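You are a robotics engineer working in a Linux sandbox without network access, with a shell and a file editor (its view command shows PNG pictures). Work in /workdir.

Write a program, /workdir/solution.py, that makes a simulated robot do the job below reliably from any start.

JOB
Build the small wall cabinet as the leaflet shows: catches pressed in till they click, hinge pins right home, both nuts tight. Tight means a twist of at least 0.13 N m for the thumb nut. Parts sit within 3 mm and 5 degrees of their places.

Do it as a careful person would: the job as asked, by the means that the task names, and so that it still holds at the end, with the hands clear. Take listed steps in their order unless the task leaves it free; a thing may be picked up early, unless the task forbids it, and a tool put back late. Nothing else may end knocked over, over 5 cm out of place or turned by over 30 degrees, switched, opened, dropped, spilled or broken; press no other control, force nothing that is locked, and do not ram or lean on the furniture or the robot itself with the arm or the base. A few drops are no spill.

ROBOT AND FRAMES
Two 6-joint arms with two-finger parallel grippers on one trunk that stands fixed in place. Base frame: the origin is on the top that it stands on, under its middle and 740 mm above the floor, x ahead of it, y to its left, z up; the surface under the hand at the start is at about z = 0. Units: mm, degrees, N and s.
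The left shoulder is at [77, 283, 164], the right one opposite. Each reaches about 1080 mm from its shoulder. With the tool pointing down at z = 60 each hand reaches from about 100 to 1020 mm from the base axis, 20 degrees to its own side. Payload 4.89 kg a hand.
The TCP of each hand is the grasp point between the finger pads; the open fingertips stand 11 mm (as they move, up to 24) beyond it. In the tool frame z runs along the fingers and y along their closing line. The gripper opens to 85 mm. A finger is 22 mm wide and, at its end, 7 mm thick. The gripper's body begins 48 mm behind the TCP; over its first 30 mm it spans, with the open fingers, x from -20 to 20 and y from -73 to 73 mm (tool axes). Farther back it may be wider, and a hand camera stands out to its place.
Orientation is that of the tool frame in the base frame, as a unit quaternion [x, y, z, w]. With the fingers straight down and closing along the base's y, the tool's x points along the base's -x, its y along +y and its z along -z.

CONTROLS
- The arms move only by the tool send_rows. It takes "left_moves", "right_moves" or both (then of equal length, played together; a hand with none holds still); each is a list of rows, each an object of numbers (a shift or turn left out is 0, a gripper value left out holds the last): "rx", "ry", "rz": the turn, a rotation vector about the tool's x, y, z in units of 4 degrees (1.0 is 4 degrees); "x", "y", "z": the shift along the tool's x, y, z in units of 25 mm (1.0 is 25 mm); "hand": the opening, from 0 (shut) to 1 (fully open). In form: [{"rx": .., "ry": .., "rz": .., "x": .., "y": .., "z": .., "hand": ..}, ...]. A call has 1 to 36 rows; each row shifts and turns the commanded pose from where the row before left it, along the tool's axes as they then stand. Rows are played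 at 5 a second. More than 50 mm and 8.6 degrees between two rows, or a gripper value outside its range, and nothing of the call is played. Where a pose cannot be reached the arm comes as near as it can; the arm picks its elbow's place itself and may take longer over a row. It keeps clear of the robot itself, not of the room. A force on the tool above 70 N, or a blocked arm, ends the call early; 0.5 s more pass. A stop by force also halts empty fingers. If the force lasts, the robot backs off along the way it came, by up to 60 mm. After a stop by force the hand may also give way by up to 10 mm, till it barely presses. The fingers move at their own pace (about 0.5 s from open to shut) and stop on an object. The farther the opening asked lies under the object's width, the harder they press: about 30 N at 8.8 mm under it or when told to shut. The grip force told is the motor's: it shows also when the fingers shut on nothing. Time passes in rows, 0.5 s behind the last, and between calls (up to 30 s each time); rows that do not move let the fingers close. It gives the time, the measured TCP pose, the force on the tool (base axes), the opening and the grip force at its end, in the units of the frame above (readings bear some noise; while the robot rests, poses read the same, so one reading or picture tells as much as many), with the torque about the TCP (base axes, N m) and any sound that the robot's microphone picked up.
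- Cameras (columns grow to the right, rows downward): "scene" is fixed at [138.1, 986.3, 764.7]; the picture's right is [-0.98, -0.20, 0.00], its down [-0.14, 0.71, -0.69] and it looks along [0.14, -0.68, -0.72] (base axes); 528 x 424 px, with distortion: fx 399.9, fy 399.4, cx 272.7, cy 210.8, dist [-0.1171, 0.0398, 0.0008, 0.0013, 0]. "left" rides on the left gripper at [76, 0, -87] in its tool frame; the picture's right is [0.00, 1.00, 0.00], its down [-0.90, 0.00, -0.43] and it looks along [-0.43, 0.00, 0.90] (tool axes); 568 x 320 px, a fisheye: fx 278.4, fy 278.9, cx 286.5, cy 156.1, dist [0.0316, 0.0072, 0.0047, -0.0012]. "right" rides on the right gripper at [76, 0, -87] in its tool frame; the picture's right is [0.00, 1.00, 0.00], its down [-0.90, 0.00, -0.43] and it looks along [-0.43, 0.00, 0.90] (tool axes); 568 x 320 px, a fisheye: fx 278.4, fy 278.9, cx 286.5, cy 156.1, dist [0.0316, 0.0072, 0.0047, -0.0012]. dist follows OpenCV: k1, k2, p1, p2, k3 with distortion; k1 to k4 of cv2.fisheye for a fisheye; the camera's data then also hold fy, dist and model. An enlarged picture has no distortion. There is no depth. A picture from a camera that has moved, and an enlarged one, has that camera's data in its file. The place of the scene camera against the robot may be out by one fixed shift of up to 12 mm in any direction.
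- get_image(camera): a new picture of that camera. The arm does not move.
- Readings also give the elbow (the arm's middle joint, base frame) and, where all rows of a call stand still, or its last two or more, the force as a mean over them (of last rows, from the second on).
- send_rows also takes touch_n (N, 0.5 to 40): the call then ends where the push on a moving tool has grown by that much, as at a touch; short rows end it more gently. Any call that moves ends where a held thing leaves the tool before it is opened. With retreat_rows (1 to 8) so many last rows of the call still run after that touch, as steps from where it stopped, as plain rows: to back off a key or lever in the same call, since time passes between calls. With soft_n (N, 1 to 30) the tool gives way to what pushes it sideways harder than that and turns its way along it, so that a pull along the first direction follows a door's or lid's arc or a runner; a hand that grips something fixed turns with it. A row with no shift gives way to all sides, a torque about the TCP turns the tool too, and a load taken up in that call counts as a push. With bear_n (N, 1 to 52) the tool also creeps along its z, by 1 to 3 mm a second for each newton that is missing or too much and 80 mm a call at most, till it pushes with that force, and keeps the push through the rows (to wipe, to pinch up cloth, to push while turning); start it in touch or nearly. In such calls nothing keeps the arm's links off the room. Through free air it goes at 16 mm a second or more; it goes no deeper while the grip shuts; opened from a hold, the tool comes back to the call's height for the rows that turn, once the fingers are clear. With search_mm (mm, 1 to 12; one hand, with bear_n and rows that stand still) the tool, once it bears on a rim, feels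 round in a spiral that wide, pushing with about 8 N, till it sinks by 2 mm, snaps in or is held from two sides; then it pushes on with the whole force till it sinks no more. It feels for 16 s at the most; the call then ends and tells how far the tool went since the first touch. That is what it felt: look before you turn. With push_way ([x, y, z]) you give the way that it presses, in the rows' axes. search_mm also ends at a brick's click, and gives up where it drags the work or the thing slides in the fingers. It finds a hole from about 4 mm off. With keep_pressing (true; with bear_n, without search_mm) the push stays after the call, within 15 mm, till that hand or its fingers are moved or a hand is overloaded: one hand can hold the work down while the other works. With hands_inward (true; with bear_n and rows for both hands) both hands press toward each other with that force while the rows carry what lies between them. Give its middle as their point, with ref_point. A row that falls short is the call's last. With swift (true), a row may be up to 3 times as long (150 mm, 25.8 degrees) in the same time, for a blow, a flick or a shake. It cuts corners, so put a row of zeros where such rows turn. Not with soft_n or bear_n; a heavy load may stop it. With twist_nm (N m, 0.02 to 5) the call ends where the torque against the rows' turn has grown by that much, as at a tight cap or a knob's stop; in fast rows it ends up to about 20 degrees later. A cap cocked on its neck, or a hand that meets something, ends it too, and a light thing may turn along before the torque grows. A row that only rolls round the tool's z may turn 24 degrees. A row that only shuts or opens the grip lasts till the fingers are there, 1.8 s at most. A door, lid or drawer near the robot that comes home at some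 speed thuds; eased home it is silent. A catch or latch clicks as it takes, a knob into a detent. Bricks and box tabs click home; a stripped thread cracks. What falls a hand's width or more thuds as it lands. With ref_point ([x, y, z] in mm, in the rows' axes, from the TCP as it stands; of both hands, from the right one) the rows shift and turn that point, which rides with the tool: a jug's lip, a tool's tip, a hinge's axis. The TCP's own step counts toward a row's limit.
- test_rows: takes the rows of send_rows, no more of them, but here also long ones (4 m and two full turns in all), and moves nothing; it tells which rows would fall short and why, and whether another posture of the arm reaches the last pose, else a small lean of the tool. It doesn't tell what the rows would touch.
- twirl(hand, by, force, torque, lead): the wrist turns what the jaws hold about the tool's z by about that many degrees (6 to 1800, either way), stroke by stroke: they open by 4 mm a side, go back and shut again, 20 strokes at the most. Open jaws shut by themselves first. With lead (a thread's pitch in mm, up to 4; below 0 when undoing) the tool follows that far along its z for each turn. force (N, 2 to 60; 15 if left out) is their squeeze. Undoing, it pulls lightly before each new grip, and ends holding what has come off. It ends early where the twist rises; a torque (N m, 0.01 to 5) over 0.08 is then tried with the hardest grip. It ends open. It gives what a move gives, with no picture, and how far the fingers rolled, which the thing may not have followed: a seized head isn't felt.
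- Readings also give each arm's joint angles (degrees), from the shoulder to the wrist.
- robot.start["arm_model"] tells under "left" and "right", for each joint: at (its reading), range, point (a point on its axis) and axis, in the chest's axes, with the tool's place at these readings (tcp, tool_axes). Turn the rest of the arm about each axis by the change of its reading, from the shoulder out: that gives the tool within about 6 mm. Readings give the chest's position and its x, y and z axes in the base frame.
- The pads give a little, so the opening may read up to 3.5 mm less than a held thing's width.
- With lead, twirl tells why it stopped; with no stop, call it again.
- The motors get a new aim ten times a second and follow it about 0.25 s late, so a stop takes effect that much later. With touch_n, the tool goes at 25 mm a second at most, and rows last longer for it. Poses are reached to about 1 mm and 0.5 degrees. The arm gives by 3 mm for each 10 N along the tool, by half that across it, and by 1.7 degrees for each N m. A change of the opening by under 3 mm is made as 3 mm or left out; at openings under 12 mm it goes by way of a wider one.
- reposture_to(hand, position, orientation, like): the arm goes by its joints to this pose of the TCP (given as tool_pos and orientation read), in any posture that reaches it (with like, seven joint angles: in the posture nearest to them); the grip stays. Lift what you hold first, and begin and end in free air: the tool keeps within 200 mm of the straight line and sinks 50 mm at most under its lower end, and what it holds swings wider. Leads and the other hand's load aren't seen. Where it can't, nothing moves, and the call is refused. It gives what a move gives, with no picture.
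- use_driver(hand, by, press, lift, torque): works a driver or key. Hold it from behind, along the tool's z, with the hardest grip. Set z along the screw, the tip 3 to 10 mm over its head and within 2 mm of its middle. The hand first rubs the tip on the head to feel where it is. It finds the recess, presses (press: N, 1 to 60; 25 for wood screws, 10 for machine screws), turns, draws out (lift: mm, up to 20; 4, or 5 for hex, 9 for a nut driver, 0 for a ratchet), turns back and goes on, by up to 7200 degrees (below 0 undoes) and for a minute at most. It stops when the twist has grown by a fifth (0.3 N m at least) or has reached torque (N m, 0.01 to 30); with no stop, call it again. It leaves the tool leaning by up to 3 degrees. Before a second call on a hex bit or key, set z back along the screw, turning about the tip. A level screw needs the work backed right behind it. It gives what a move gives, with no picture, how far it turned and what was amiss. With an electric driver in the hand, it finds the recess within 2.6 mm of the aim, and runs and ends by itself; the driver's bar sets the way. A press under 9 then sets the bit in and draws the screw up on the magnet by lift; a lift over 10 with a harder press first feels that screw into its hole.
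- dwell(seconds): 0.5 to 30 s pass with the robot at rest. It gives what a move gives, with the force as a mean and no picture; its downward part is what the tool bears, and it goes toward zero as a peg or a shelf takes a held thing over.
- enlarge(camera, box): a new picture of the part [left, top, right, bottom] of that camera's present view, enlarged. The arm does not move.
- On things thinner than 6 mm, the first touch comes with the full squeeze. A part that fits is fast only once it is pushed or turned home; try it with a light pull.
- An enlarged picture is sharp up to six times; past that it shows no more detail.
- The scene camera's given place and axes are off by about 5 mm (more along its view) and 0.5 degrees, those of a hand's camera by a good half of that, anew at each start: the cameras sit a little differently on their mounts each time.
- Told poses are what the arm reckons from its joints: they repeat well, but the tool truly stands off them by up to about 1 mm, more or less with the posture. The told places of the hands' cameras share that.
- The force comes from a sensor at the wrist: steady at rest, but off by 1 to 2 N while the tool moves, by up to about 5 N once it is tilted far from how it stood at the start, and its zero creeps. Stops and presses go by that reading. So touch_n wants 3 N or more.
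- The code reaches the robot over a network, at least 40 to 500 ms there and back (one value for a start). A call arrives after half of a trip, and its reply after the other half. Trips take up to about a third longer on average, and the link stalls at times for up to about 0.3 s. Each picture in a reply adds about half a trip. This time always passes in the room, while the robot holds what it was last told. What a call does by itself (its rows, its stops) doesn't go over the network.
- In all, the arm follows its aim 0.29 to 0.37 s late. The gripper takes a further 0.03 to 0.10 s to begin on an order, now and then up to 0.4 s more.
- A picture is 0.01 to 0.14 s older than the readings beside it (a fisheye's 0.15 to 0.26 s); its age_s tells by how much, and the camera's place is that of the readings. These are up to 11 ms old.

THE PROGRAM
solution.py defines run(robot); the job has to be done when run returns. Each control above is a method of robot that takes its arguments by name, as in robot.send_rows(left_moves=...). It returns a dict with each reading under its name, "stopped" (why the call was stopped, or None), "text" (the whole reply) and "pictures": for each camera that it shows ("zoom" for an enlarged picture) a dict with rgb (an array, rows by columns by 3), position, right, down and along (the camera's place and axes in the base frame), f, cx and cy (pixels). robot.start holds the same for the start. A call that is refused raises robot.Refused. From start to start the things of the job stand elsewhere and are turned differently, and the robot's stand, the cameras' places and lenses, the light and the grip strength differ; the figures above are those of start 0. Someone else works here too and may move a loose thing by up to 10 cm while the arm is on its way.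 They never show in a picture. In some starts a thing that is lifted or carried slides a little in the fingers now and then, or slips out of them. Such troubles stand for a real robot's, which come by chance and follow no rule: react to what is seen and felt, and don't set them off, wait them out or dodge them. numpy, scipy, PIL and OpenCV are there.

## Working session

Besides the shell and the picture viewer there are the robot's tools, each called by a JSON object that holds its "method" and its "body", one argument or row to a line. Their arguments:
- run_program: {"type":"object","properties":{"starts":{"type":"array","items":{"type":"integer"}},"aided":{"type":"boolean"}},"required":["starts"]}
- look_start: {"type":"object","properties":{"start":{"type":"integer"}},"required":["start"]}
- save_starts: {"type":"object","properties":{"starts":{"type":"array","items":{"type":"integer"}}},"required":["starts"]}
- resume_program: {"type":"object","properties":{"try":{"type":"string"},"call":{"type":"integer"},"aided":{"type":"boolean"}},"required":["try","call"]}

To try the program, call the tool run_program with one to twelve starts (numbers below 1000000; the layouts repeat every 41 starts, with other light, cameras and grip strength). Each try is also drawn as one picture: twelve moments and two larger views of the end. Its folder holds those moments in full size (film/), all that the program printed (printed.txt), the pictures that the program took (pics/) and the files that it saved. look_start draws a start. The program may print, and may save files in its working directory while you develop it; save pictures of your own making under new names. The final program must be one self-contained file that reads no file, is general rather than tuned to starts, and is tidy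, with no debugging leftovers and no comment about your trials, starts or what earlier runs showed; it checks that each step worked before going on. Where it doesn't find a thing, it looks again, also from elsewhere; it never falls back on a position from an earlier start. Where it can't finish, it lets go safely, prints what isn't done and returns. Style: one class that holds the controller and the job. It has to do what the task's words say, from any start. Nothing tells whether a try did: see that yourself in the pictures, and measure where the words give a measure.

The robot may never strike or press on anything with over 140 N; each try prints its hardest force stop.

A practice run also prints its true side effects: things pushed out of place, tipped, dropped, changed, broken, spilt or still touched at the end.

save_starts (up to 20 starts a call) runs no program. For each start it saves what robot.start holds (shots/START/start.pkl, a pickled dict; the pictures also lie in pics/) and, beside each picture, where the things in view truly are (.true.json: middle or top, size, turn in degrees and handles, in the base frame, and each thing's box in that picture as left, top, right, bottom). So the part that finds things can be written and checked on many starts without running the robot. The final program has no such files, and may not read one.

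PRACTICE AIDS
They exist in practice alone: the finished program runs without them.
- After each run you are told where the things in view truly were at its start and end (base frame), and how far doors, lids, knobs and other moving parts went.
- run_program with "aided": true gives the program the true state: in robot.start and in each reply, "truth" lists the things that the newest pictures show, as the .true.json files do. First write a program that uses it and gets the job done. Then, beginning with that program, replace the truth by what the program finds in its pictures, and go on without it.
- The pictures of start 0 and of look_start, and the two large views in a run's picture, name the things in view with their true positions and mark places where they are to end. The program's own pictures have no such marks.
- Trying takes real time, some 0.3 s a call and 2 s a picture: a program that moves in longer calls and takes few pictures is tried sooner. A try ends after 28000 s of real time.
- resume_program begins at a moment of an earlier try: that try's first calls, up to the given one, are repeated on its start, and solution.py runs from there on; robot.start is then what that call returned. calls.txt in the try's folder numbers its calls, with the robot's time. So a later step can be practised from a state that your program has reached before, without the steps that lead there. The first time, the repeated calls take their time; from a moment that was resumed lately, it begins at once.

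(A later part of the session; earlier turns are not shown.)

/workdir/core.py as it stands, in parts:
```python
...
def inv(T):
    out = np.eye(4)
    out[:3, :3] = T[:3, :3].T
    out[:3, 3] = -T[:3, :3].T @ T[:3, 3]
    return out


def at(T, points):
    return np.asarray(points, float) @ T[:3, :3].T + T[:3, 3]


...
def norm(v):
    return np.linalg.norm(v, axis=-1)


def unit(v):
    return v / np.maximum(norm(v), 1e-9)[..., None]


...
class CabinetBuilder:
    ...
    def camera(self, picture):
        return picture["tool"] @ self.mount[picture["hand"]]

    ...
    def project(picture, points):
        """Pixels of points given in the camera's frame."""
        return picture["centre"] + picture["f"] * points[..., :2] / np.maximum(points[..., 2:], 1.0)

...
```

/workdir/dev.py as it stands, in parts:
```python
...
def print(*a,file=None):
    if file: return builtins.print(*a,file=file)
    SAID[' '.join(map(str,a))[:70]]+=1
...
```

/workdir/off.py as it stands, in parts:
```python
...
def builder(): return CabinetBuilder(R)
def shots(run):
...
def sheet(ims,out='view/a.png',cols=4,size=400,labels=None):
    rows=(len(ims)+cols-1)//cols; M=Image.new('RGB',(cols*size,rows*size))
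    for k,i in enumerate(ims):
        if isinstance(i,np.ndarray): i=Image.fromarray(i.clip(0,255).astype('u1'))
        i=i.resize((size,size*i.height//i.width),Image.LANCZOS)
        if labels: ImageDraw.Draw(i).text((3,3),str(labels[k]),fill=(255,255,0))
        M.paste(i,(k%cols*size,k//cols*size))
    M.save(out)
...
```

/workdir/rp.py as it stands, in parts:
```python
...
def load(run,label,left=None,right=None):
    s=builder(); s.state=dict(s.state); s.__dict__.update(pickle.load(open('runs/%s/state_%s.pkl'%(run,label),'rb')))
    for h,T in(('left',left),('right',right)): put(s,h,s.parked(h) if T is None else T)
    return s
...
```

```bash
cd /workdir && cat show.py lg.sh off.py rp.py dev.py mkexp.py | head -220; ls | head -100; ls tries 2>/dev/null | tail -30
```

```text
from off import *
# show.py cols size run:calls ...
ims=[];labs=[]
for a in sys.argv[3:]:
    run,_,c=a.partition(':'); raw=run.endswith('!'); run=glob.glob('runs/'+run.rstrip('!'))[0]
    for p in pick(run,[int(x) for x in c.split(',') if x]): ims.append(p['rgb'] if raw else overlay(p)); labs.append('%s #%d %s'%(run[5:],p['call'],p['tag']))
sheet(ims,cols=int(sys.argv[1]),size=int(sys.argv[2]),labels=labs)
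#!/bin/bash
# lg.sh run from to : condensed log
sed -n "/$2/,/${3:-NEVER}/p" runs/$1/log.txt | sed -E 's/np\.float64\(([^)]*)\)/\1/g; s/array\(//g; s/ +/ /g; s/stopped in row [0-9]+ \((left|right) hand\): //; s/send_ //; s/, /,/g' | sed -E "s#(/ )?hardest press of base,trunk or arm so far: [0-9]+ N( / stops so far: [0-9]+)?##; s#(/ )?stops so far: [0-9]+##" | grep -v "^ *#[0-9]* [0-9]*s .*w [0-9.]* | *$" | grep -v " stock " | cut -c1-${W:-210}
import glob, pickle, os, sys, json
import numpy as np, cv2
from PIL import Image, ImageDraw
from core import *
np.set_printoptions(precision=2, suppress=True, linewidth=170)
class R: start=pickle.load(open('/workdir/shots/9/start.pkl','rb'))
def builder(): return CabinetBuilder(R)
def shots(run):
    fs=sorted(glob.glob(run+'/p[0-9]*.pkl'),key=lambda f:int(os.path.basename(f)[1:-4])); ims=sorted(glob.glob(run+'/pics/*zoom.png'),key=lambda f:int(os.path.basename(f).split('_')[0]))
    out=[]
    for f,i in zip(fs,ims[len(ims)-len(fs):]):
        p=pickle.load(open(f,'rb')); p['rgb']=np.array(Image.open(i).convert('RGB'),np.float32); p['file']=i; out.append(p)
        if 'free' in p: p['free']=np.unpackbits(p['free']).reshape(568,568)
        else:
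            s=builder(); s.state=dict(s.state); h=p['hand']; o=OTHER[h]; s.state[h+'_gripper_width']=p['width']; T=s.parked(o)
            s.state[o+'_tool_pos']=T[:3,3]; s.state[o+'_orientation']=Rotation.from_matrix(T[:3,:3]).as_quat(); p['free']=s.free_view(p,False)
    return out
def draw(s,p,items,scale=1,crop=None):
    im=Image.fromarray(p['rgb'].astype('u1')).resize((568*scale,568*scale),Image.BICUBIC); d=ImageDraw.Draw(im); allp=[]
    for T,outline,*col in items:
        Tc=inv(s.camera(p))@T; e=outline(inv(Tc)[:3,3]); P=at(Tc,e[:,:3]); ok=s.in_sight(p,P)
        for (u,v),o in zip((s.project(p,P)+.5)*scale-.5,ok):
            d.ellipse([u-.6,v-.6,u+.6,v+.6],fill=(col[0] if col else (255,0,0)) if o else (0,120,255)); allp.append((u,v))
    if crop:
        a=np.array(allp); c=(a.min(0)+a.max(0))/2; im=im.crop((c[0]-crop,c[1]-crop,c[0]+crop,c[1]+crop))
    return im
def sheet(ims,out='view/a.png',cols=4,size=400,labels=None):
    rows=(len(ims)+cols-1)//cols; M=Image.new('RGB',(cols*size,rows*size))
    for k,i in enumerate(ims):
        if isinstance(i,np.ndarray): i=Image.fromarray(i.clip(0,255).astype('u1'))
        i=i.resize((size,size*i.height//i.width),Image.LANCZOS)
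        if labels: ImageDraw.Draw(i).text((3,3),str(labels[k]),fill=(255,255,0))
        M.paste(i,(k%cols*size,k//cols*size))
    M.save(out)
def truth_cab(p):
    c=[t for t in p['truth'] if t['name']=='small cabinet'][0]
    return frame((*c['centre'][:2],0),c['yaw'])@shift(0,6.75,0)
def overlay(p,names=None,scale=2):
    s=builder(); s.mount[p['hand']]=p['mount']; items=[]
    for n,pose,seat,in_hand,held in p['things']:
        if KINDS[n].outline and (names is None or n in names): items.append((p['tool']@in_hand if held else pose,KINDS[n].outline,(0,255,0) if held else (255,0,0)))
    return draw(s,p,items,scale)
def pick(run,calls): 
    P={p['call']:p for p in shots(run)}; return [P[c] for c in calls] if calls else list(P.values())
from off import *
def load(run,label,left=None,right=None):
    s=builder(); s.state=dict(s.state); s.__dict__.update(pickle.load(open('runs/%s/state_%s.pkl'%(run,label),'rb')))
    for h,T in(('left',left),('right',right)): put(s,h,s.parked(h) if T is None else T)
    return s
def put(s,h,T): s.state[h+'_tool_pos']=T[:3,3].copy(); s.state[h+'_orientation']=Rotation.from_matrix(T[:3,:3]).as_quat()

import pickle, time, traceback, base64, zlib
np.set_printoptions(precision=2, suppress=True, linewidth=200)
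def log(*a):
    with open('log.txt','a') as f: print(*a,file=f)
def brief(r):
    known=('clock','left_','right_','chest','left joints','right joints')
    return ' / '.join(l for l in r['text'].split('\n') if not l.startswith(known+('head pan',)))
class Stop(BaseException): pass
import builtins, collections
SAID=collections.Counter()
def print(*a,file=None):
    if file: return builtins.print(*a,file=file)
    SAID[' '.join(map(str,a))[:70]]+=1
class Dev(CabinetBuilder):
    LAST=None; SKIP=(); GO_ON=False
    def __init__(s,robot):
        s.truth=robot.start.get('truth') or []; s.ncall=0; s.tag=''; s.done=[]
        super().__init__(robot)
    def call(s,name,**k):
        try: r=super().call(name,**k)
        except s.robot.Refused as e: log('  #%d REFUSED'%s.ncall,name,e); raise
        s.ncall+=1
        if r.get('truth'): s.truth=r['truth']
        b=brief(r)
        if name in('send_rows','twirl','reposture_to','dwell') and (b or set(k)-{'left_moves','right_moves','seconds'}):
            h=k.get('hand') or ('left' if 'left_moves' in k else 'right')
            log('  #%d %.0fs'%(s.ncall,r['clock']),name[:5],h[0],' '.join('%s=%s'%(a,v) for a,v in k.items() if 'moves' not in a and a!='hand'),r[h+'_tool_pos'],'F',r[h+'_contact_force'],'T',r[h+'_ft_torque'],'w',r[h+'_gripper_width'],'|',b.replace('the commanded pose now lies on the row\'s line, as far along as the tool got','').replace('the force on the tool changed by as much as was asked','touch'))
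        if name=='test_rows' and b!='every row is in reach': log('  #%d test'%s.ncall,b[:200])
        return r
    def shoot(s,hand,points,*a):
        p=super().shoot(hand,points,*a)
        q=dict(p,rgb=None,free=np.packbits(p['free']),mount=s.mount[hand],truth=s.truth,tag=s.tag,call=s.ncall,things=[(t.name,t.pose,t.seat,t.in_hand,t is s.held[hand]) for t in s.things]); p['call']=s.ncall
        pickle.dump(q,open('p%03d.pkl'%s.ncall,'wb'))
        return p
    def note(s,*w): log('#%d'%s.ncall,*w)
    def save(s,tag):
        d={k:v for k,v in s.__dict__.items() if k not in('robot','state','truth')}; d['lens']={h:dict(v,rgb=np.zeros((320,568,0))) for h,v in d['lens'].items()}
        for t in s.things:
            for p in t.views:
                for k in [k for k in p if not isinstance(k,str)]: del p[k]
        pickle.dump(d,open('state_%s.pkl'%tag.replace(' ','_'),'wb')); log('== %s at call %d, %.0f s, cpu %.0f'%(tag,s.ncall,s.state['clock'],time.process_time()))
    @classmethod
    def resume(cls,robot,blob):
        s=cls(robot) if 'arm_model' in robot.start and 'left' in robot.start.get('pictures',{}) else cls.__new__(cls)
        s.robot=robot; s.state=robot.start; s.truth=[]
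        s.__dict__.update(pickle.loads(zlib.decompress(base64.b64decode(blob))))
        return s
    def attempt(s,label,step,arguments):
        if label in s.done or label in s.SKIP: return True
        s.tag=label; s.call('dwell',seconds=0.5); s.save(label)
        ok=super().attempt(label,step,arguments); s.done.append(label)
        if not ok and s.GO_ON and not label.startswith(('look','clear')):
            print('SKIPPED',label); ok=True
            for h in HANDS:
                if s.held[h] is not None: super().attempt('x',s.let_go,(h,))
        if label==s.LAST: s.call('dwell',seconds=0.5); s.save('last'); raise Stop
        return ok
def play(s):
    try: s.run()
    except Stop: pass
    except Exception: log(traceback.format_exc()[-900:]); print('CRASH',s.tag)
    builtins.print('; '.join(k+('*%d'%v if v>1 else '') for k,v in SAID.items()))
    log('== end %.0f s, cpu %.0f'%(s.state['clock'],time.process_time()))
"""mkexp.py LAST|- [state.pkl|-] [extra.py] : builds a dev solution.py that stops after step LAST, optionally resumed"""
import sys,pickle,base64,subprocess,zlib
a=sys.argv[1:]+['-']*3
t='\nDev.LAST=%r\n'%a[0]
if a[2]!='-': t+=open(a[2]).read()
if a[1]!='-':
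    t+='BLOB=%r\ndef run(robot): play(Dev.resume(robot,BLOB))\n'%base64.b64encode(zlib.compress(open(a[1],'rb').read()))
    print('resume at call',pickle.load(open(a[1],'rb'))['ncall'])
else: t+='def run(robot): play(Dev(robot))\n'
open('exp.py','w').write(t); subprocess.run(['./build.sh','exp.py'])
ba.py
build.sh
caps.pkl
cases.pkl
core.py
dbg.py
dev.py
dev0.py
drops.py
dt.py
dt2.py
e.py
e1.py
e2.py
e3.py
e4.py
e5.py
e6.py
e7.py
e8.py
ed.py
exp.py
kall.sh
kall.txt
kplot.py
ksim.py
layouts.pkl
lg.sh
ls_shots.py
mkexp.py
mont.py
mounts.pkl
o1.txt
o2.txt
off.py
pb.py
pb2.py
pb3.py
pb4.py
pics
rec.pkl
rp.py
runs
shots
show.py
solution.py
src
src_bak_023
src_bak_028
src_bak_031
src_bak_032
src_bak_033
src_bak_034
src_bak_035
start0
sv.py
t.py
t10.py
t11.py
t12.py
t13.py
t14.py
t15.py
t16.py
t17.py
t2.py
t3.py
t4.py
t5.py
t6.py
t7.py
t8.py
t9.py
tools.py
view
x_cab.py
x_cam.pkl
x_d2.py
x_d2_body.py
x_d3.py
x_d3_body.py
x_drop.py
x_plan.py
x_probe.py
x_s2.py
x_s3.py
x_skip.py
x_small.py
x_tool.pkl
z.py
```

```bash
cd /workdir && ls runs | grep 035; ls runs/035_start357 | head -80 | tr '\n' ' '; W=190 ./lg.sh 035_start357 "== looking" "== end" | grep -v " test " | head -120
```

```text
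035_start328
035_start330
035_start331
035_start333
035_start339
035_start342
035_start343
035_start344
035_start345
035_start354
035_start356
035_start357
calls.txt film film.png log.txt p006.pkl p009.pkl p012.pkl p015.pkl p020.pkl p023.pkl p026.pkl p029.pkl p034.pkl p037.pkl p040.pkl p045.pkl p048.pkl p051.pkl p064.pkl p071.pkl p090.pkl p100.pkl p101.pkl p114.pkl p117.pkl p120.pkl p123.pkl p126.pkl p129.pkl p132.pkl p135.pkl p138.pkl p141.pkl p144.pkl p147.pkl p150.pkl p153.pkl p156.pkl p159.pkl p162.pkl p165.pkl p168.pkl p171.pkl p174.pkl p177.pkl p180.pkl p183.pkl p186.pkl p189.pkl p192.pkl p195.pkl p198.pkl p201.pkl p204.pkl p207.pkl p210.pkl p213.pkl p216.pkl p219.pkl p222.pkl p225.pkl p234.pkl p237.pkl p247.pkl p250.pkl p253.pkl p256.pkl p259.pkl p262.pkl p265.pkl p268.pkl p271.pkl p274.pkl p277.pkl p280.pkl pics printed.txt solution.py state_catch_1.pkl state_catch_2.pkl == looking over the table at call 1,1 s,cpu 1
#34 cabinet 0.81 1.0 [356.78 7.26 0. ] 1.57
#40 mount left 0.79 [ 1.29 -0.8 -1.37] [ 0.08 -0.02 0.17]
#40 cabinet 0.82 1.0 [355.08 6.41 0.78] 1.41
#45 cabinet 0.75 1.0 [359.25 6.22 0. ] 1.72
#51 mount right 0.9 [ 4.74 0.96 -0.92] [-0.22 -0.09 0.14]
#51 cabinet 0.81 1.0 [355.6 6.69 -0.18] 1.55
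== making room at call 52,121 s,cpu 93
#52 room 31.3
#52 pull [-14.47 0. 0. ] 17.471670294609154
#64 cabinet 0.79 1.0 [342.39 7.55 0.8 ] 1.7
== catch 1 at call 65,152 s,cpu 94
#70 pick lying catch right 768 lean 50 at [18. 0. 18.]
#71 lying catch examine [(1.7,0.7,[105.8,135.7,6.9]),153.0,0.0)]
#76 grip 13.9 [0.8 0. 1.3] [0.26 0.16 0.32]
#78 layout 29 None
 #85 207s r touch_n=3.5 [436.8,200.1,28.8] F [0.2,-0.6,1.9] T [0.12,0.14,0.12] w 13.9 | touch; 
#85 down 1.19
#89 pick standing catch right 870 lean 0 at [-3. 0. 24.]
#90 standing catch examine [(0.4,1.0,[455.2,199.8,10.6]),-0.2,0.0)]
#95 grip 13.9 [ 0.7 -0.1 -0.1] [ 0.39 -0.19 0.33]
#100 cabinet 0.73 0.93 [342.66 7.9 -0.14] 1.86
#101 held standing catch 0.55 [ 0. -0. 1.6] [0. 0.]
 #105 243s r touch_n=6 [452.5,95.9,103.5] F [0.4,-0.3,0.3] T [0.04,0.06,-0.02] w 13.9 | touch; 
 #106 245s r bear_n=12 search_mm=3.5 [452.5,95.7,96.7] F [0.7,0.5,1.0] T [-0.02,-0.02,-0.01] w 13.9 | the right tool went since the first touch: [0.0,-0.1,-0.7] / heard: snap / it sank and b
#106 short 7.29 [ 0.43 0.36 -0.49]
== catch 2 at call 109,249 s,cpu 98
#113 pick lying catch left 839 lean 12 at [ 2. 0. 20.]
#114 lying catch examine []
#117 lying catch examine [(127.2,0.61,[ 124.5,-128. ,7. ]),-62.3,0.0)]
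#117 SETBACK catch 2 the lying catch was not where it had been seen
#119 pick lying catch left 838 lean 12 at [ 2. 0. 20.]
#120 lying catch examine []
#120 SETBACK catch 2 the lying catch was not where it had been seen
#135 dropped? standing catch 0.81 [ 255. -157. 12.] 0 standing catch 0.81 [ 255. -157. 12.] 0 standing catch 0.81 [ 255. -157. 12.] 0 lying catch 0.72 [81. -9. 7.] -44 lying catch 0.72 [81. 
#135 SETBACK catch 2 no hand can bring the standing catch
#150 dropped? lying catch 0.72 [81. -9. 6.] -44 lying catch 0.72 [81. -9. 6.] -43 standing catch 0.67 [ 255. -157. 12.] 0 standing catch 0.67 [ 255. -157. 12.] 0 standing catch 0.66 [ 255. -
#152 pick lying catch left 832 lean 12 at [ 2. 0. 20.]
#153 lying catch examine freely 0.21 [ 80.8 -10.1 7. ] -43 0.2
#153 SETBACK catch 2 the lying catch was not where it had been seen
#168 dropped? standing catch 0.66 [ 255. -157. 12.] 0 standing catch 0.66 [ 255. -157. 12.] 0 upturned catch 0.64 [ 190. -207. 14.] 0 lying catch 0.63 [259. -87. 11.] 174 lying catch 0.56 [8
#168 SETBACK catch 2 no hand can bring the standing catch
#183 dropped? lying catch 0.64 [259. -87. 11.] 173 lying catch 0.57 [81. -9. 6.] -44 lying catch 0.57 [81. -9. 6.] -44 standing catch 0.51 [ 255. -157. 13.] 0 standing catch 0.51 [ 255. -157
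#183 SETBACK catch 2 no hand can bring the lying catch
#198 dropped? lying catch 0.57 [81. -9. 6.] -44 lying catch 0.57 [81. -9. 6.] -44 standing catch 0.52 [ 255. -157. 13.] 0 standing catch 0.52 [ 255. -157. 13.] 0 standing catch 0.51 [ 255. -
#200 pick lying catch left 832 lean 12 at [ 2. 0. 20.]
#201 lying catch examine freely 0.2 [ 81. -10. 7.] -43 0.6
#201 SETBACK catch 2 the lying catch was not where it had been seen
#216 dropped? upturned catch 0.54 [ 82. -11. 13.] 0 lying catch 0.52 [ 325. -162. 2.] 0 upturned catch 0.51 [ 85. -14. 13.] 0 standing catch 0.51 [ 255. -157. 13.] 0 standing catch 0.50 [ 25
#237 dropped? upturned catch 0.67 [ 83. -11. 11.] 0 lying catch 0.64 [ 381. -156. 15.] 22 lying catch 0.63 [ 162. -112. 13.] 80 lying catch 0.60 [ 280. -363. 26.] -179 lying catch 0.56 [159.
#246 pick upturned catch right 831 lean 12 at [ 2. 0. 16.]
#247 upturned catch examine freely 0.27 [ 82.8 -12.1 10.5] 0 0.4
#247 SETBACK catch 2 the upturned catch was not where it had been seen
#262 dropped? upturned catch 0.55 [ 210. -182. 72.] 0 upturned catch 0.55 [ 210. -182. 72.] 0 lying catch 0.52 [ 198. -180. 73.] -178 lying catch 0.45 [82. -9. 5.] -43 lying catch 0.43 [81. 
#264 pick upturned catch right 786 lean 50 at [15. 0. 14.]
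#265 upturned catch examine freely 0.13 [ 209.4 -180.1 74.3] 0 1.8
#265 SETBACK catch 2 the upturned catch was not where it had been seen
#280 dropped? lying catch 0.64 [ 245. -155. 13.] 16 lying catch 0.54 [ 198. -179. 77.] -178 upturned catch 0.53 [ 239. -196. 5.] 0 lying catch 0.49 [46. 16. 8.] 0 upturned catch 0.48 [ 157. 
#280 SETBACK catch 2 no hand can bring the lying catch
== clearing the left hand at call 281,696 s,cpu 397
== clearing the right hand at call 282,697 s,cpu 397
== end 704 s,cpu 397
```

```bash
cd /workdir && python3 show.py 3 560 035_start357:114,117,153; ls start0/pics
```

```text
000_left.json
000_left.png
000_right.json
000_right.png
000_scene.json
000_scene.png
```

View /workdir/view/a.png

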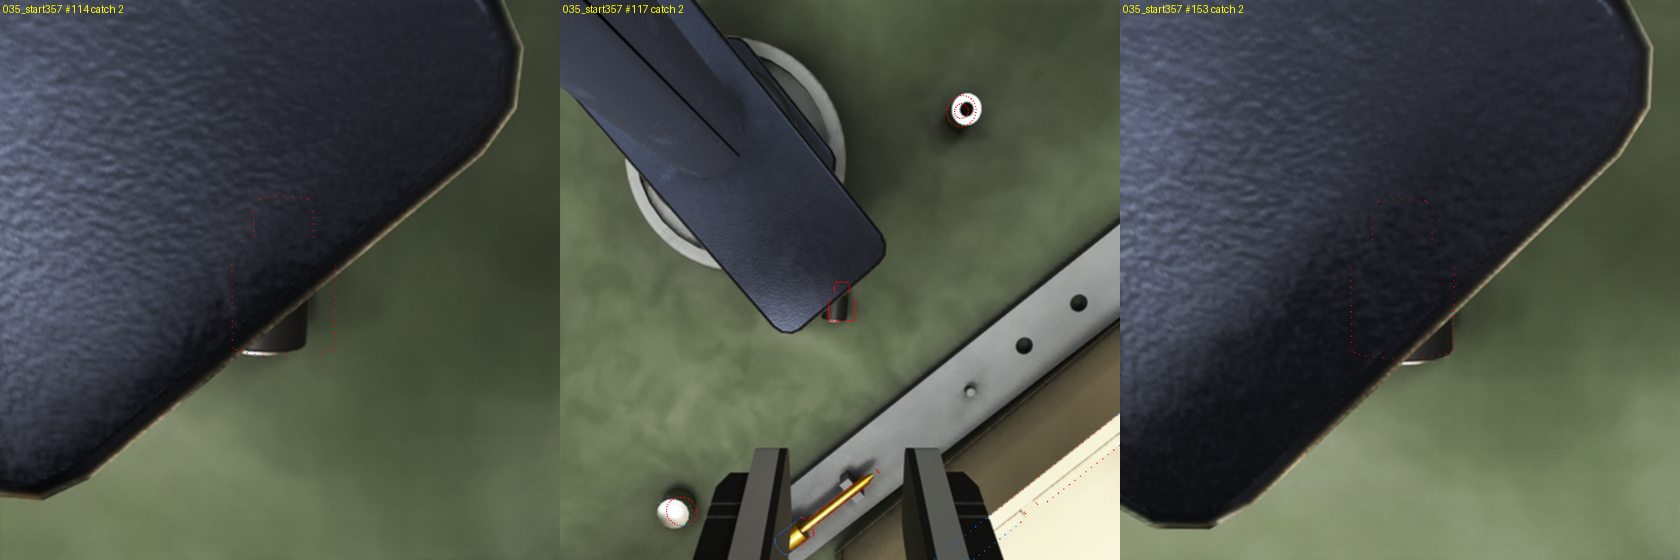

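```bash
cd /workdir && cat > t.py <<'E'
from off import *
P=shots('runs/035_start357'); s=builder()
out=[];labs=[]
for p in P:
    s.mount[p['hand']]=p['mount']
    c=at(inv(s.camera(p)),[(60,0,80)]); px=s.project(p,c)[0]
    if (px>60).all() and (px<500).all() and c[0,2]>50:
        print(p['call'],p['hand'],s.camera(p)[:3,3].round(),px.round(),round(p['f']))
        out.append(p)
sel=[p for p in out if p['call'] in (23,29,123,126,129,132,135,222,225,234,237,247)][:6]
sheet([p['rgb'] for p in sel],cols=3,size=568,labels=[p['call'] for p in sel])
E
python3 t.py
```

```text
15 left [271. 246. 467.] [131. 460.] 430
29 right [251. -95. 468.] [468. 326.] 430
114 left [ 57.  14. 227.] [183. 148.] 1663
117 left [ 57.  14. 337.] [263. 269.] 618
123 left [ 81. -52. 318.] [299.  68.] 453
129 left [ 80.  27. 319.] [218. 246.] 452
132 left [  0. -53. 319.] [451. 176.] 454
138 left [ 80. -52. 319.] [304.  72.] 452
144 left [ 80.  27. 319.] [220. 247.] 452
147 left [  0. -53. 320.] [451. 177.] 454
153 left [ 55.  14. 227.] [203. 170.] 1663
156 left [ 80. -53. 318.] [304.  70.] 452
162 left [ 80.  27. 319.] [220. 247.] 454
165 left [  0. -52. 319.] [450. 177.] 452
171 left [ 80. -54. 318.] [304.  68.] 452
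177 left [ 80.  27. 318.] [219. 247.] 452
180 left [  0. -53. 319.] [451. 177.] 452
186 left [ 80. -53. 319.] [303.  69.] 452
192 left [ 80.  27. 320.] [219. 245.] 456
195 left [  0. -52. 319.] [452. 177.] 454
201 left [ 57.  15. 228.] [198. 167.] 1681
204 left [ 80. -53. 318.] [304.  70.] 452
210 left [ 82.  28. 319.] [216. 246.] 454
213 left [  0. -53. 319.] [451. 178.] 452
219 left [ 80. -53. 408.] [296. 173.] 390
225 left [ 78. 117. 408.] [195. 381.] 388
256 right [  79. -126.  319.] [428. 405.] 458
274 right [  78. -125.  318.] [428. 404.] 456
```

View /workdir/view/a.png

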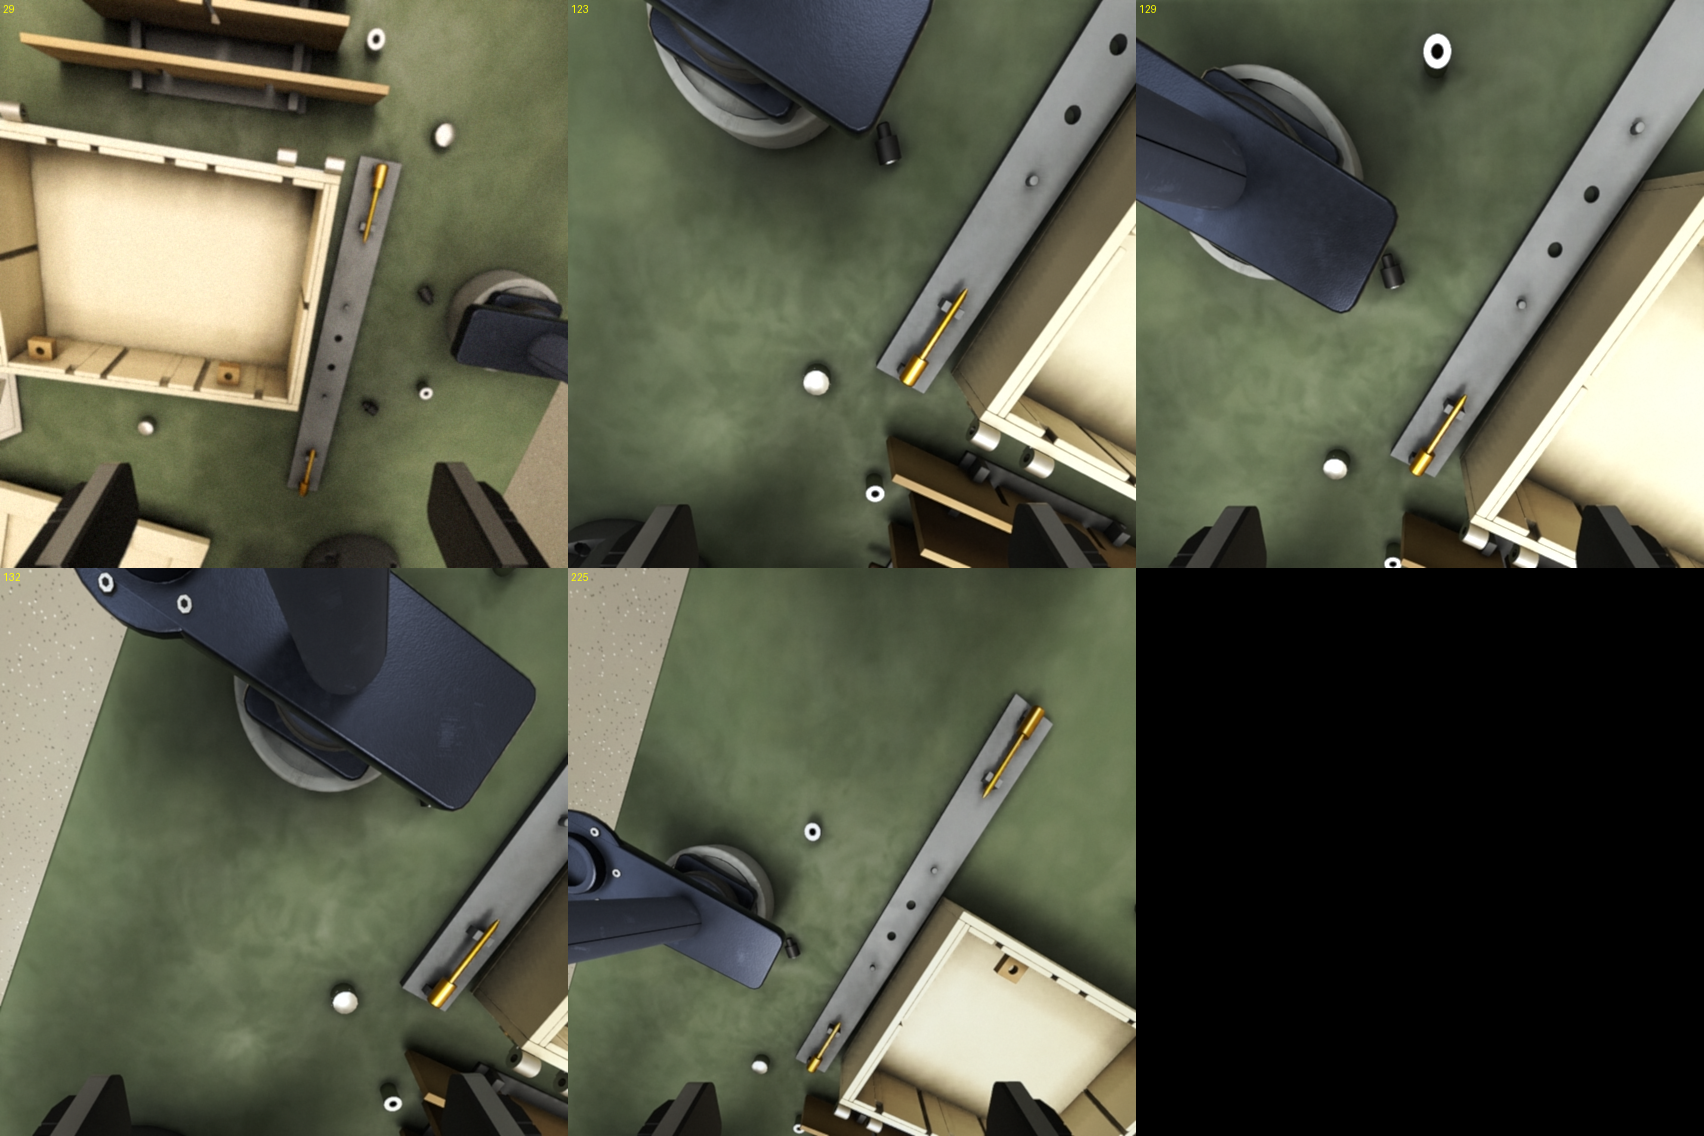

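```bash
cd /workdir && cat > t.py <<'E'
from off import *
P={p['call']:p for p in shots('runs/035_start357')}; s=builder()
def tri(obs):
    A=np.zeros((3,3));b=np.zeros(3);rays=[]
    for c,px in obs:
        p=P[c]; s.mount[p['hand']]=p['mount']; C=s.camera(p); d=unit(C[:3,:3]@np.r_[np.array(px)-p['centre'],p['f']]); M=np.eye(3)-np.outer(d,d); A+=M;b+=M@C[:3,3]; rays.append((M,C[:3,3]))
    x=np.linalg.solve(A,b); return x.round(1),[round(norm(M@(x-o)),1) for M,o in rays]
print('far',tri([(129,(262,208)),(132,(539,120)),(225,(218,367)),(29,(463,304))]))
print('near',tri([(129,(212,316)),(132,(457,245)),(225,(194,423)),(123,(293,136)),(29,(448,360))]))
print('mast root front',tri([(129,(110,178)),(132,(370,118)),(225,(133,352))]))
E
python3 t.py; python3 -c "
import pickle;s=pickle.load(open('shots/9/start.pkl','rb'));print([k for k in s]);print(s['text'][:200]); print(s['arm_model'].keys())"
```

```text
far (array([72.4, 14.9, 83.3]), [np.float64(10.8), np.float64(19.1), np.float64(6.3), np.float64(34.2)])
near (array([ 75.9, -14.2, 126. ]), [np.float64(6.4), np.float64(16.5), np.float64(0.8), np.float64(14.3), np.float64(36.9)])
mast root front (array([10. ,  0.4, 93.8]), [np.float64(3.1), np.float64(5.3), np.float64(2.3)])
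['stopped', 'text', 'clock', 'left_tool_pos', 'left_orientation', 'left_contact_force', 'left_ft_torque', 'left_gripper_width', 'left_finger_force', 'left_joint angles', 'left_elbow', 'right_tool_pos', 'right_orientation', 'right_contact_force', 'right_ft_torque', 'right_gripper_width', 'right_finger_force', 'right_joint angles', 'right_elbow', 'chest position', 'chest axes', 'pictures', 'arm_model']
clock: 0.0
left_tool_pos: [636.6, 332.0, 338.7]
left_orientation: [0.0, 1.0, 0.0, 0.0]
left_contact_force: [0.0, 0.0, 0.0]
left_ft_torque: [0.0, 0.0, 0.0]
left_gripper_width: 85.2
left_finger_force: 0
dict_keys(['left', 'right'])
```

```bash
cd /workdir && cat >> t.py <<'E'
print('far',tri([(129,(262,208)),(132,(539,120)),(225,(218,367))]))
print('near',tri([(129,(212,316)),(132,(457,245)),(225,(194,423)),(123,(293,136))]))
print('far',tri([(129,(262,208)),(132,(539,120)),(225,(218,367)),(29,(448,360))]))
print('near',tri([(129,(212,316)),(132,(457,245)),(225,(194,423)),(123,(293,136)),(29,(463,304))]))
E
python3 t.py | tail -4
```

```text
far (array([ 71.9,  26.7, 103.9]), [np.float64(1.2), np.float64(0.4), np.float64(0.9)])
near (array([ 73.1, -25.4, 104.6]), [np.float64(0.4), np.float64(0.4), np.float64(2.6), np.float64(2.1)])
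far (array([ 73.2,  27.5, 100.4]), [np.float64(2.8), np.float64(0.8), np.float64(1.5), np.float64(3.8)])
near (array([ 74.8, -25.3,  98.7]), [np.float64(2.7), np.float64(0.8), np.float64(2.5), np.float64(4.1), np.float64(6.1)])
```

```bash
cd /workdir && W=260 ./lg.sh 035_start356 "== nut 1" "== end" | head -60; W=200 ./lg.sh 035_start356 "== clearing the left" | tail -12
```

```text
== nut 1 at call 551,1156 s,cpu 200
#553 pick nut right 880 lean 0 at [-0. 0. 19.]
#554 nut examine []
#557 nut examine [(94.3,1.0,[102.6,56. ,8.5]),0.0,0.0)]
#557 SETBACK nut 1 the nut was not where it had been seen
#562 pick nut left 874 lean 0 at [-0. 0. 19.]
#563 nut examine [(1.5,0.75,[101.2,55.6,8.6]),0.0,0.0)]
#568 grip 19.7 [ 0.1 -0.2 1. ] [-0.05 0.23 0.56]
#573 cabinet 0.7 0.83 [423.62 191.05 0.74] -93.58
#574 held nut 1.0 [-0. 0.1 0.2] [0. 0.]
 #578 1211s l touch_n=3.5 [516.5,233.4,157.7] F [1.3,-0.7,0.1] T [0.03,0.0,0.08] w 19.7 | touch; 
#578 short 5.02 [ 0.11 0.05 -5.02]
#580 pull 4.5 [ 0.6 -0.08 -4.62]
 #582 1282s twirl l by=1200 force=15 torque=0.17 lead=1.0 [517.4,233.0,151.7] F [0.4,0.0,0.5] T [-0.03,0.06,0.02] w 30.8 | fingers rolled: 880.0 / strokes: 6
 #583 1343s twirl l by=1200 force=15 torque=0.17 lead=1.0 [517.0,232.9,148.8] F [-0.5,1.1,0.6] T [-0.2,-0.08,0.03] w 30.8 | fingers rolled: 900.0 / strokes: 6
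 #584 1384s twirl l by=1200 force=15 torque=0.17 lead=1.0 [517.3,233.1,148.8] F [-0.2,0.5,1.2] T [-0.1,-0.01,0.04] w 30.0 | fingers rolled: 200.0 / strokes: 5 / stopped: the twist at the wrist rose to the torque asked for
#584 end True [-0.11 0.87 3.88]
== nut 2 at call 587,1388 s,cpu 206
 #590 test right hand would fall short: row 29 (row 29: the arm would meet the robot's body; short by 39.0 mm and 0.0 degrees; no clear posture reaches the last pose from here)
 #591 test right hand would fall short: row 29 (row 29: the arm would meet the robot's body; short by 39.0 mm and 0.0 degrees; no clear posture reaches the last pose from here)
 #592 test right hand would fall short: row 29 (row 29: the arm would meet the robot's body; short by 39.0 mm and 0.0 degrees; no clear posture reaches the last pose from here)
 #593 test right hand would fall short: row 29 (row 29: the arm would meet the robot's body; short by 39.0 mm and 0.0 degrees; no clear posture reaches the last pose from here)
#596 pick nut right 731 lean 36 at [ 8. 0. 18.]
#597 nut examine [(4.2,0.83,[157.5,385.4,8.5]),0.0,0.0)]
#602 grip 20.0 [-1.3 -1.3 1. ] [-0.19 -0.14 -0.85]
 #603 1429s r [166.1,382.9,35.0] F [-1.4,-1.3,-0.4] T [0.13,-0.16,-0.16] w 20.0 | right hand out of reach,approached as far as the arm can: row 3 (row 3: the arm would meet the robot's body; short by 5.0 mm and 0.0 degrees)
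 #604 1430s r [171.1,381.7,42.0] F [-2.2,-1.6,-0.5] T [0.18,-0.23,-0.19] w 20.0 | right hand out of reach,approached as far as the arm can: row 1 (row 1: the arm would meet the robot's body; short by 14.0 mm and 0.0 degrees)
 #605 test right hand would fall short: row 1 (row 1: the arm would meet the robot's body; short by 40.0 mm and 0.0 degrees; another posture of the arm reaches the last pose)
 #606 test right hand would fall short: row 1 (row 1: the arm would meet the robot's body; short by 80.0 mm and 0.0 degrees; another posture of the arm reaches the last pose)
 #607 test right hand would fall short: row 1,2 (row 1: the arm would meet the robot's body; short by 80.0 mm and 0.0 degrees; another posture of the arm reaches the last pose)
 #608 test right hand would fall short: row 1,2 (row 1: the arm would meet the robot's body; short by 80.0 mm and 0.0 degrees; another posture of the arm reaches the last pose)
 #609 test right hand would fall short: row 1 (row 1: the arm would meet the robot's body; short by 40.0 mm and 0.0 degrees; another posture of the arm reaches the last pose)
 #610 test right hand would fall short: row 1 (row 1: the arm would meet the robot's body; short by 80.0 mm and 0.0 degrees; another posture of the arm reaches the last pose)
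 #611 test right hand would fall short: row 1,2 (row 1: the arm would meet the robot's body; short by 80.0 mm and 0.0 degrees; another posture of the arm reaches the last pose)
 #612 test right hand would fall short: row 1,2 (row 1: the arm would meet the robot's body; short by 80.0 mm and 0.0 degrees; another posture of the arm reaches the last pose)
 #613 test right hand would fall short: row 1 (row 1: the arm would meet the robot's body; short by 40.0 mm and 0.0 degrees; another posture of the arm reaches the last pose)
 #614 test right hand would fall short: row 1 (row 1: the arm would meet the robot's body; short by 80.0 mm and 0.0 degrees; another posture of the arm reaches the last pose)
 #615 test right hand would fall short: row 1,2 (row 1: the arm would meet the robot's body; short by 80.0 mm and 0.0 degrees; another posture of the arm reaches the last pose)
 #616 test right hand would fall short: row 1,2 (row 1: the arm would meet the robot's body; short by 80.0 mm and 0.0 degrees; another posture of the arm reaches the last pose)
 #617 test right hand would fall short: row 1 (row 1: the arm would meet the robot's body; short by 40.0 mm and 0.0 degrees; another posture of the arm reaches the last pose)
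 #618 test right hand would fall short: row 1 (row 1: the arm would meet the robot's body; short by 80.0 mm and 0.0 degrees; another posture of the arm reaches the last pose)
 #619 test right hand would fall short: row 1,2 (row 1: the arm would meet the robot's body; short by 80.0 mm and 0.0 degrees; another posture of the arm reaches the last pose)
 #620 test right hand would fall short: row 1,2 (row 1: the arm would meet the robot's body; short by 80.0 mm and 0.0 degrees; another posture of the arm reaches the last pose)
 #621 test right hand would fall short: row 1 (row 1: the arm would meet the robot's body; short by 40.0 mm and 0.0 degrees; another posture of the arm reaches the last pose)
 #622 test right hand would fall short: row 1,2 (row 1: the arm would meet the robot's body; short by 80.0 mm and 0.0 degrees; another posture of the arm reaches the last pose)
 #623 test right hand would fall short: row 1,2 (row 1: the arm would meet the robot's body; short by 80.0 mm and 0.0 degrees; another posture of the arm reaches the last pose)
 #624 test right hand would fall short: row 1 (row 1: the arm would meet the robot's body; short by 80.0 mm and 0.0 degrees; another posture of the arm reaches the last pose)
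 #625 test right hand would fall short: row 1 (row 1: the arm would meet the robot's body; short by 40.0 mm and 0.0 degrees; another posture of the arm reaches the last pose)
 #626 test right hand would fall short: row 1 (row 1: the arm would meet the robot's body; short by 40.0 mm and 0.0 degrees; another posture of the arm reaches the last pose)
 #627 test right hand would fall short: row 1 (row 1: the arm would meet the robot's body; short by 80.0 mm and 0.0 degrees; another posture of the arm reaches the last pose)
 #628 test right hand would fall short: row 1,2 (row 1: the arm would meet the robot's body; short by 80.0 mm and 0.0 degrees; another posture of the arm reaches the last pose)
 #629 test right hand would fall short: row 1 (row 1: the arm would meet the robot's body; short by 40.0 mm and 0.0 degrees; another posture of the arm reaches the last pose)
 #630 test right hand would fall short: row 1 (row 1: the arm would meet the robot's body; short by 40.0 mm and 0.0 degrees; another posture of the arm reaches the last pose)
 #631 test right hand would fall short: row 1 (row 1: the arm would meet the robot's body; short by 80.0 mm and 0.0 degrees; another posture of the arm reaches the last pose)
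 #632 test right hand would fall short: row 1,2 (row 1: the arm would meet the robot's body; short by 80.0 mm and 0.0 degrees; another posture of the arm reaches the last pose)
 #633 test right hand would fall short: row 1,2 (row 1: the arm would meet the robot's body; short by 80.0 mm and 0.0 degrees; another posture of the arm reaches the last pose)
 #634 test right hand would fall short: row 1,2 (row 1: the arm would meet the robot's body; short by 80.0 mm and 0.0 degrees; another posture of the arm reaches the last pose)
 #635 test right hand would fall short: row 1,2 (row 1: the arm would meet the robot's body; short by 130.0 mm and 0.0 degrees; another posture of the arm reaches the last pose)
 #636 test right hand would fall short: row 1,2 (row 1: the arm would meet the robot's body; short by 130.0 mm and 0.0 degrees; another posture of the arm reaches the last pose)
 #637 test right hand would fall short: row 1 (row 1: the arm would meet the robot's body; short by 40.0 mm and 0.0 degrees; another posture of the arm reaches the last pose)
 #1561 test right hand would fall short: row 1,2 (row 1: the arm would meet the robot's body; short by 80.0 mm and 0.0 degrees; another posture of the arm reaches the last pose)
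 #1562 test right hand would fall short: row 1 (row 1: the arm would meet the robot's body; short by 80.0 mm and 0.0 degrees; another posture of the arm reaches the last pose)
 #1563 test right hand would fall short: row 1,2 (row 1: the arm would meet the robot's body; short by 80.0 mm and 0.0 degrees; another posture of the arm reaches the last pose)
 #1564 test right hand would fall short: row 1,2 (row 1: the arm would meet the robot's body; short by 80.0 mm and 0.0 degrees; another posture of the arm reaches the last pose)
 #1565 test right hand would fall short: row 1,2 (row 1: the arm would meet the robot's body; short by 130.0 mm and 0.0 degrees; another posture of the arm reaches the last pose)
 #1566 test right hand would fall short: row 1,2 (row 1: the arm would meet the robot's body; short by 130.0 mm and 0.0 degrees; another posture of the arm reaches the last pose)
 #1567 test right hand would fall short: row 1 (row 1: the arm would meet the robot's body; short by 40.0 mm and 0.0 degrees; another posture of the arm reaches the last pose)
 #1568 test right hand would fall short: row 1 (row 1: the arm would meet the robot's body; short by 40.0 mm and 0.0 degrees; another posture of the arm reaches the last pose)
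 #1569 test right hand would fall short: row 1 (row 1: the arm would meet the robot's body; short by 80.0 mm and 0.0 degrees; another posture of the arm reaches the last pose)
 #1570 test right hand would fall short: row 1,2 (row 1: the arm would meet the robot's body; short by 80.0 mm and 0.0 degrees; another posture of the arm reaches the last pose)
 #1571 1641s r touch_n=4 [171.2,382.0,27.4] F [-1.7,-1.1,1.0] T [0.17,-0.2,-0.14] w 20.0 | touch; 
== end 1654 s,cpu 363
```

```bash
cd /workdir && for r in 339 345 342 343 344 333; do echo "--- $r"; W=200 ./lg.sh 035_start$r "== looking" | grep -B5 "SETBACK" | grep -v " test " | grep -v "slipped" | head -34; done
```

```text
--- 339
#150 pick lying catch left 798 lean 50 at [18. 0. 18.]
#151 lying catch examine [(2.0,0.83,[206.4,-26.4,6.9]),-59.7,0.0)]
#156 grip 0.0 [-0.8 2.4 -3.6] [-0.21 -0.32 0.02]
#159 lying catch examine []
#162 lying catch examine [(64.3,0.76,[166. ,-76.4,7. ]),-77.1,0.0)]
#162 SETBACK catch 2 the lying catch was not where it had been seen
#166 pick lying catch left 798 lean 50 at [18. 0. 18.]
#167 lying catch examine []
#167 SETBACK catch 2 the lying catch was not where it had been seen
--- 345
#86 pick lying catch right 665 lean 36 at [-0. -8. 20.]
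#87 lying catch examine []
#90 lying catch examine [(4.1,0.92,[147.5,374.2,7. ]),32.5,0.0)]
#90 SETBACK catch 2 the lying catch was not where it had been seen
--
#118 pick lying catch right 580 lean 50 at [ 5. -13. 18.]
#119 lying catch examine [(0.9,0.62,[148. ,373.4,6.9]),33.2,0.0)]
#128 grip 0.0 [-0.9 0.2 -0.5] [0.3 0.27 0.01]
#131 lying catch examine []
#131 SETBACK catch 2 the lying catch was not where it had been seen
--
#496 pick spacer right 852 lean 0 at [-0. 0. 20.]
#497 spacer examine [(1.3,1.0,[137.2,143.7,10.1]),0.0,0.0)]
#503 grip 13.1 [-0.6 -0.1 0. ] [-0.13 -0.36 0.9 ]
#507 INJECT spacer
#509 LOST spacer [361.3 210.4 199.9]
--- 342
#433 hinge 0.83 1.0 0.0 [0.47 0.28] 179.34 0.0
#433 pin 9.55 [-9.55 -0.27 -0.03] [0.9 0.1 0.2]
#435 hinge 0.73 0.94 0.0 [ 3.5 -0.96] 179.99 0.0
#435 pin 0.83 [-0.83 -0.62 -0.41] [ 5.3 1.6 -0.9]
== hinge pin 2 at call 438,962 s,cpu 236
#438 SETBACK hinge pin 2 no hand can bring the pin
--- 343
#55 pick lying catch right 789 lean 50 at [18. 0. 18.]
#56 lying catch examine [(5.8,0.63,[106.4,162.3,7. ]),-21.5,0.0)]
#65 grip 13.9 [ 0.5 0.2 -1.4] [0.09 0.02 0.78]
 #67 150s r [186.9,130.8,96.0] F [0.7,0.6,-1.6] T [0.0,0.25,0.09] w 0.0 | the held thing left the tool; the commanded pose is now the measured one
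#67 LOST lying catch [186.9 130.8 96. ]
--
 #131 300s r touch_n=6 [482.0,46.5,97.1] F [0.5,-0.3,1.1] T [0.11,0.05,-0.02] w 13.6 | heard: snap / touch; 
#131 short 1.05 [ 0.31 -0.03 -1.05]
== catch 2 at call 134,304 s,cpu 114
#136 pick lying catch right 785 lean 50 at [18. 0. 18.]
#137 lying catch examine [(9.7,0.53,[101.5,124.1,7. ]),124.7,0.0)]
#137 SETBACK catch 2 the lying catch has to be taken in another way
--
#587 pick bar left 777 lean 0 at [68. 0. 21.]
#588 bar examine [(2.1,0.9,[ 220.1,-316.5,6.4]),4.5,0.9),(3.0,0.82,[ 218.9,-316.7,3.5]),4.5,0.5)]
 #589 1354s l touch_n=8 [154.6,-322.7,121.9] F [-1.0,0.0,0.3] T [0.0,-0.15,0.06] w 27.3 | left hand out of reach,approached as far as the arm can: row 1 (row 1: the arm would meet the other arm; short
#590 SETBACK pull bar the hand met something
--
#668 end True [-0.29 0.59 2.85]
== nut 2 at call 671,1715 s,cpu 304
#673 pick nut right 715 lean 0 at [-0. 0. 19.]
#674 nut examine [(5.6,0.69,[139.3,307.3,8.5]),0.0,0.0)]
 #675 1724s r touch_n=8 [139.9,305.6,84.5] F [-0.6,-0.7,-0.6] T [0.07,-0.08,-0.01] w 30.1 | right hand out of reach,approached as far as the arm can: row 4 (row 4: the arm would meet the other arm; sh
#676 SETBACK nut 2 the hand met something
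--- 344
#485 nut examine [(2.8,0.69,[ 91. ,-29.5,8.6]),0.0,0.0)]
#490 grip 19.9 [-0.1 0.1 0.3] [-0.14 -0.11 0.86]
 #491 1092s r [90.7,-29.1,40.8] F [-0.2,-0.2,0.2] T [-0.01,0.0,-0.03] w 0.0 | the held thing left the tool; the commanded pose is now the measured one
#491 LOST nut [ 90.7 -29.1 40.8]
 #492 1093s r [90.8,-29.5,58.2] F [-0.1,-0.3,-0.9] T [0.04,0.0,-0.03] w 0.0 | the held thing left the tool; the commanded pose is now the measured one
--
#513 pick nut right 856 lean 0 at [-0. 0. 19.]
#514 nut examine freely 0.85 [ 91.4 -28.9 8.6] 0 1.6
#519 grip 19.9 [-0.2 -0.4 0.7] [-0.17 0.06 0.56]
#523 INJECT nut
#525 LOST nut [ 459.9 -165.1 198. ]
--
#580 pick nut left 791 lean 0 at [-0. 0. 19.]
#581 nut examine [(2.4,0.78,[ 108.7,-299.3,8.5]),0.0,0.0)]
 #582 1434s l touch_n=8 [108.6,-297.8,81.4] F [-0.3,1.4,0.8] T [-0.21,-0.03,0.0] w 30.0 | left hand out of reach,approached as far as the arm can: row 4 (row 4: the arm would meet the other arm; short
#583 SETBACK nut 2 the hand met something
--- 333
#484 pick spacer right 852 lean 0 at [-0. 0. 20.]
#485 spacer examine [(3.7,1.0,[ 76.8,165.9,10.1]),0.0,0.0)]
#490 grip 13.2 [ 0.4 0.9 -1.9] [0.69 0.27 0.45]
 #494 1026s r [219.7,186.7,184.2] F [-0.2,0.1,-2.5] T [-0.01,-0.06,0.03] w 0.0 | heard: thud / the held thing left the tool; the commanded pose is now the measured one
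#494 LOST spacer [219.7 186.7 184.2]
--
#518 lying spacer examine freely 0.76 [132.3 125.9 7. ] 24 1.6
 #526 1108s r touch_n=6 [132.3,126.0,35.6] F [-0.9,1.3,-1.7] T [-0.16,-0.07,0.07] w 24.8 | touch; 
 #527 1109s r touch_n=6 [132.2,126.1,35.5] F [-0.7,1.5,-1.9] T [-0.22,-0.04,0.06] w 24.8 | touch; 
#527 grip 24.8 [-0.7 1.5 -1.9] [ 0.05 0.21 -8.73]
#530 lying spacer examine freely 0.74 [132.4 125.8 7. ] 24 1.3
#530 SETBACK spacer 1 the grip missed the lying spacer
```

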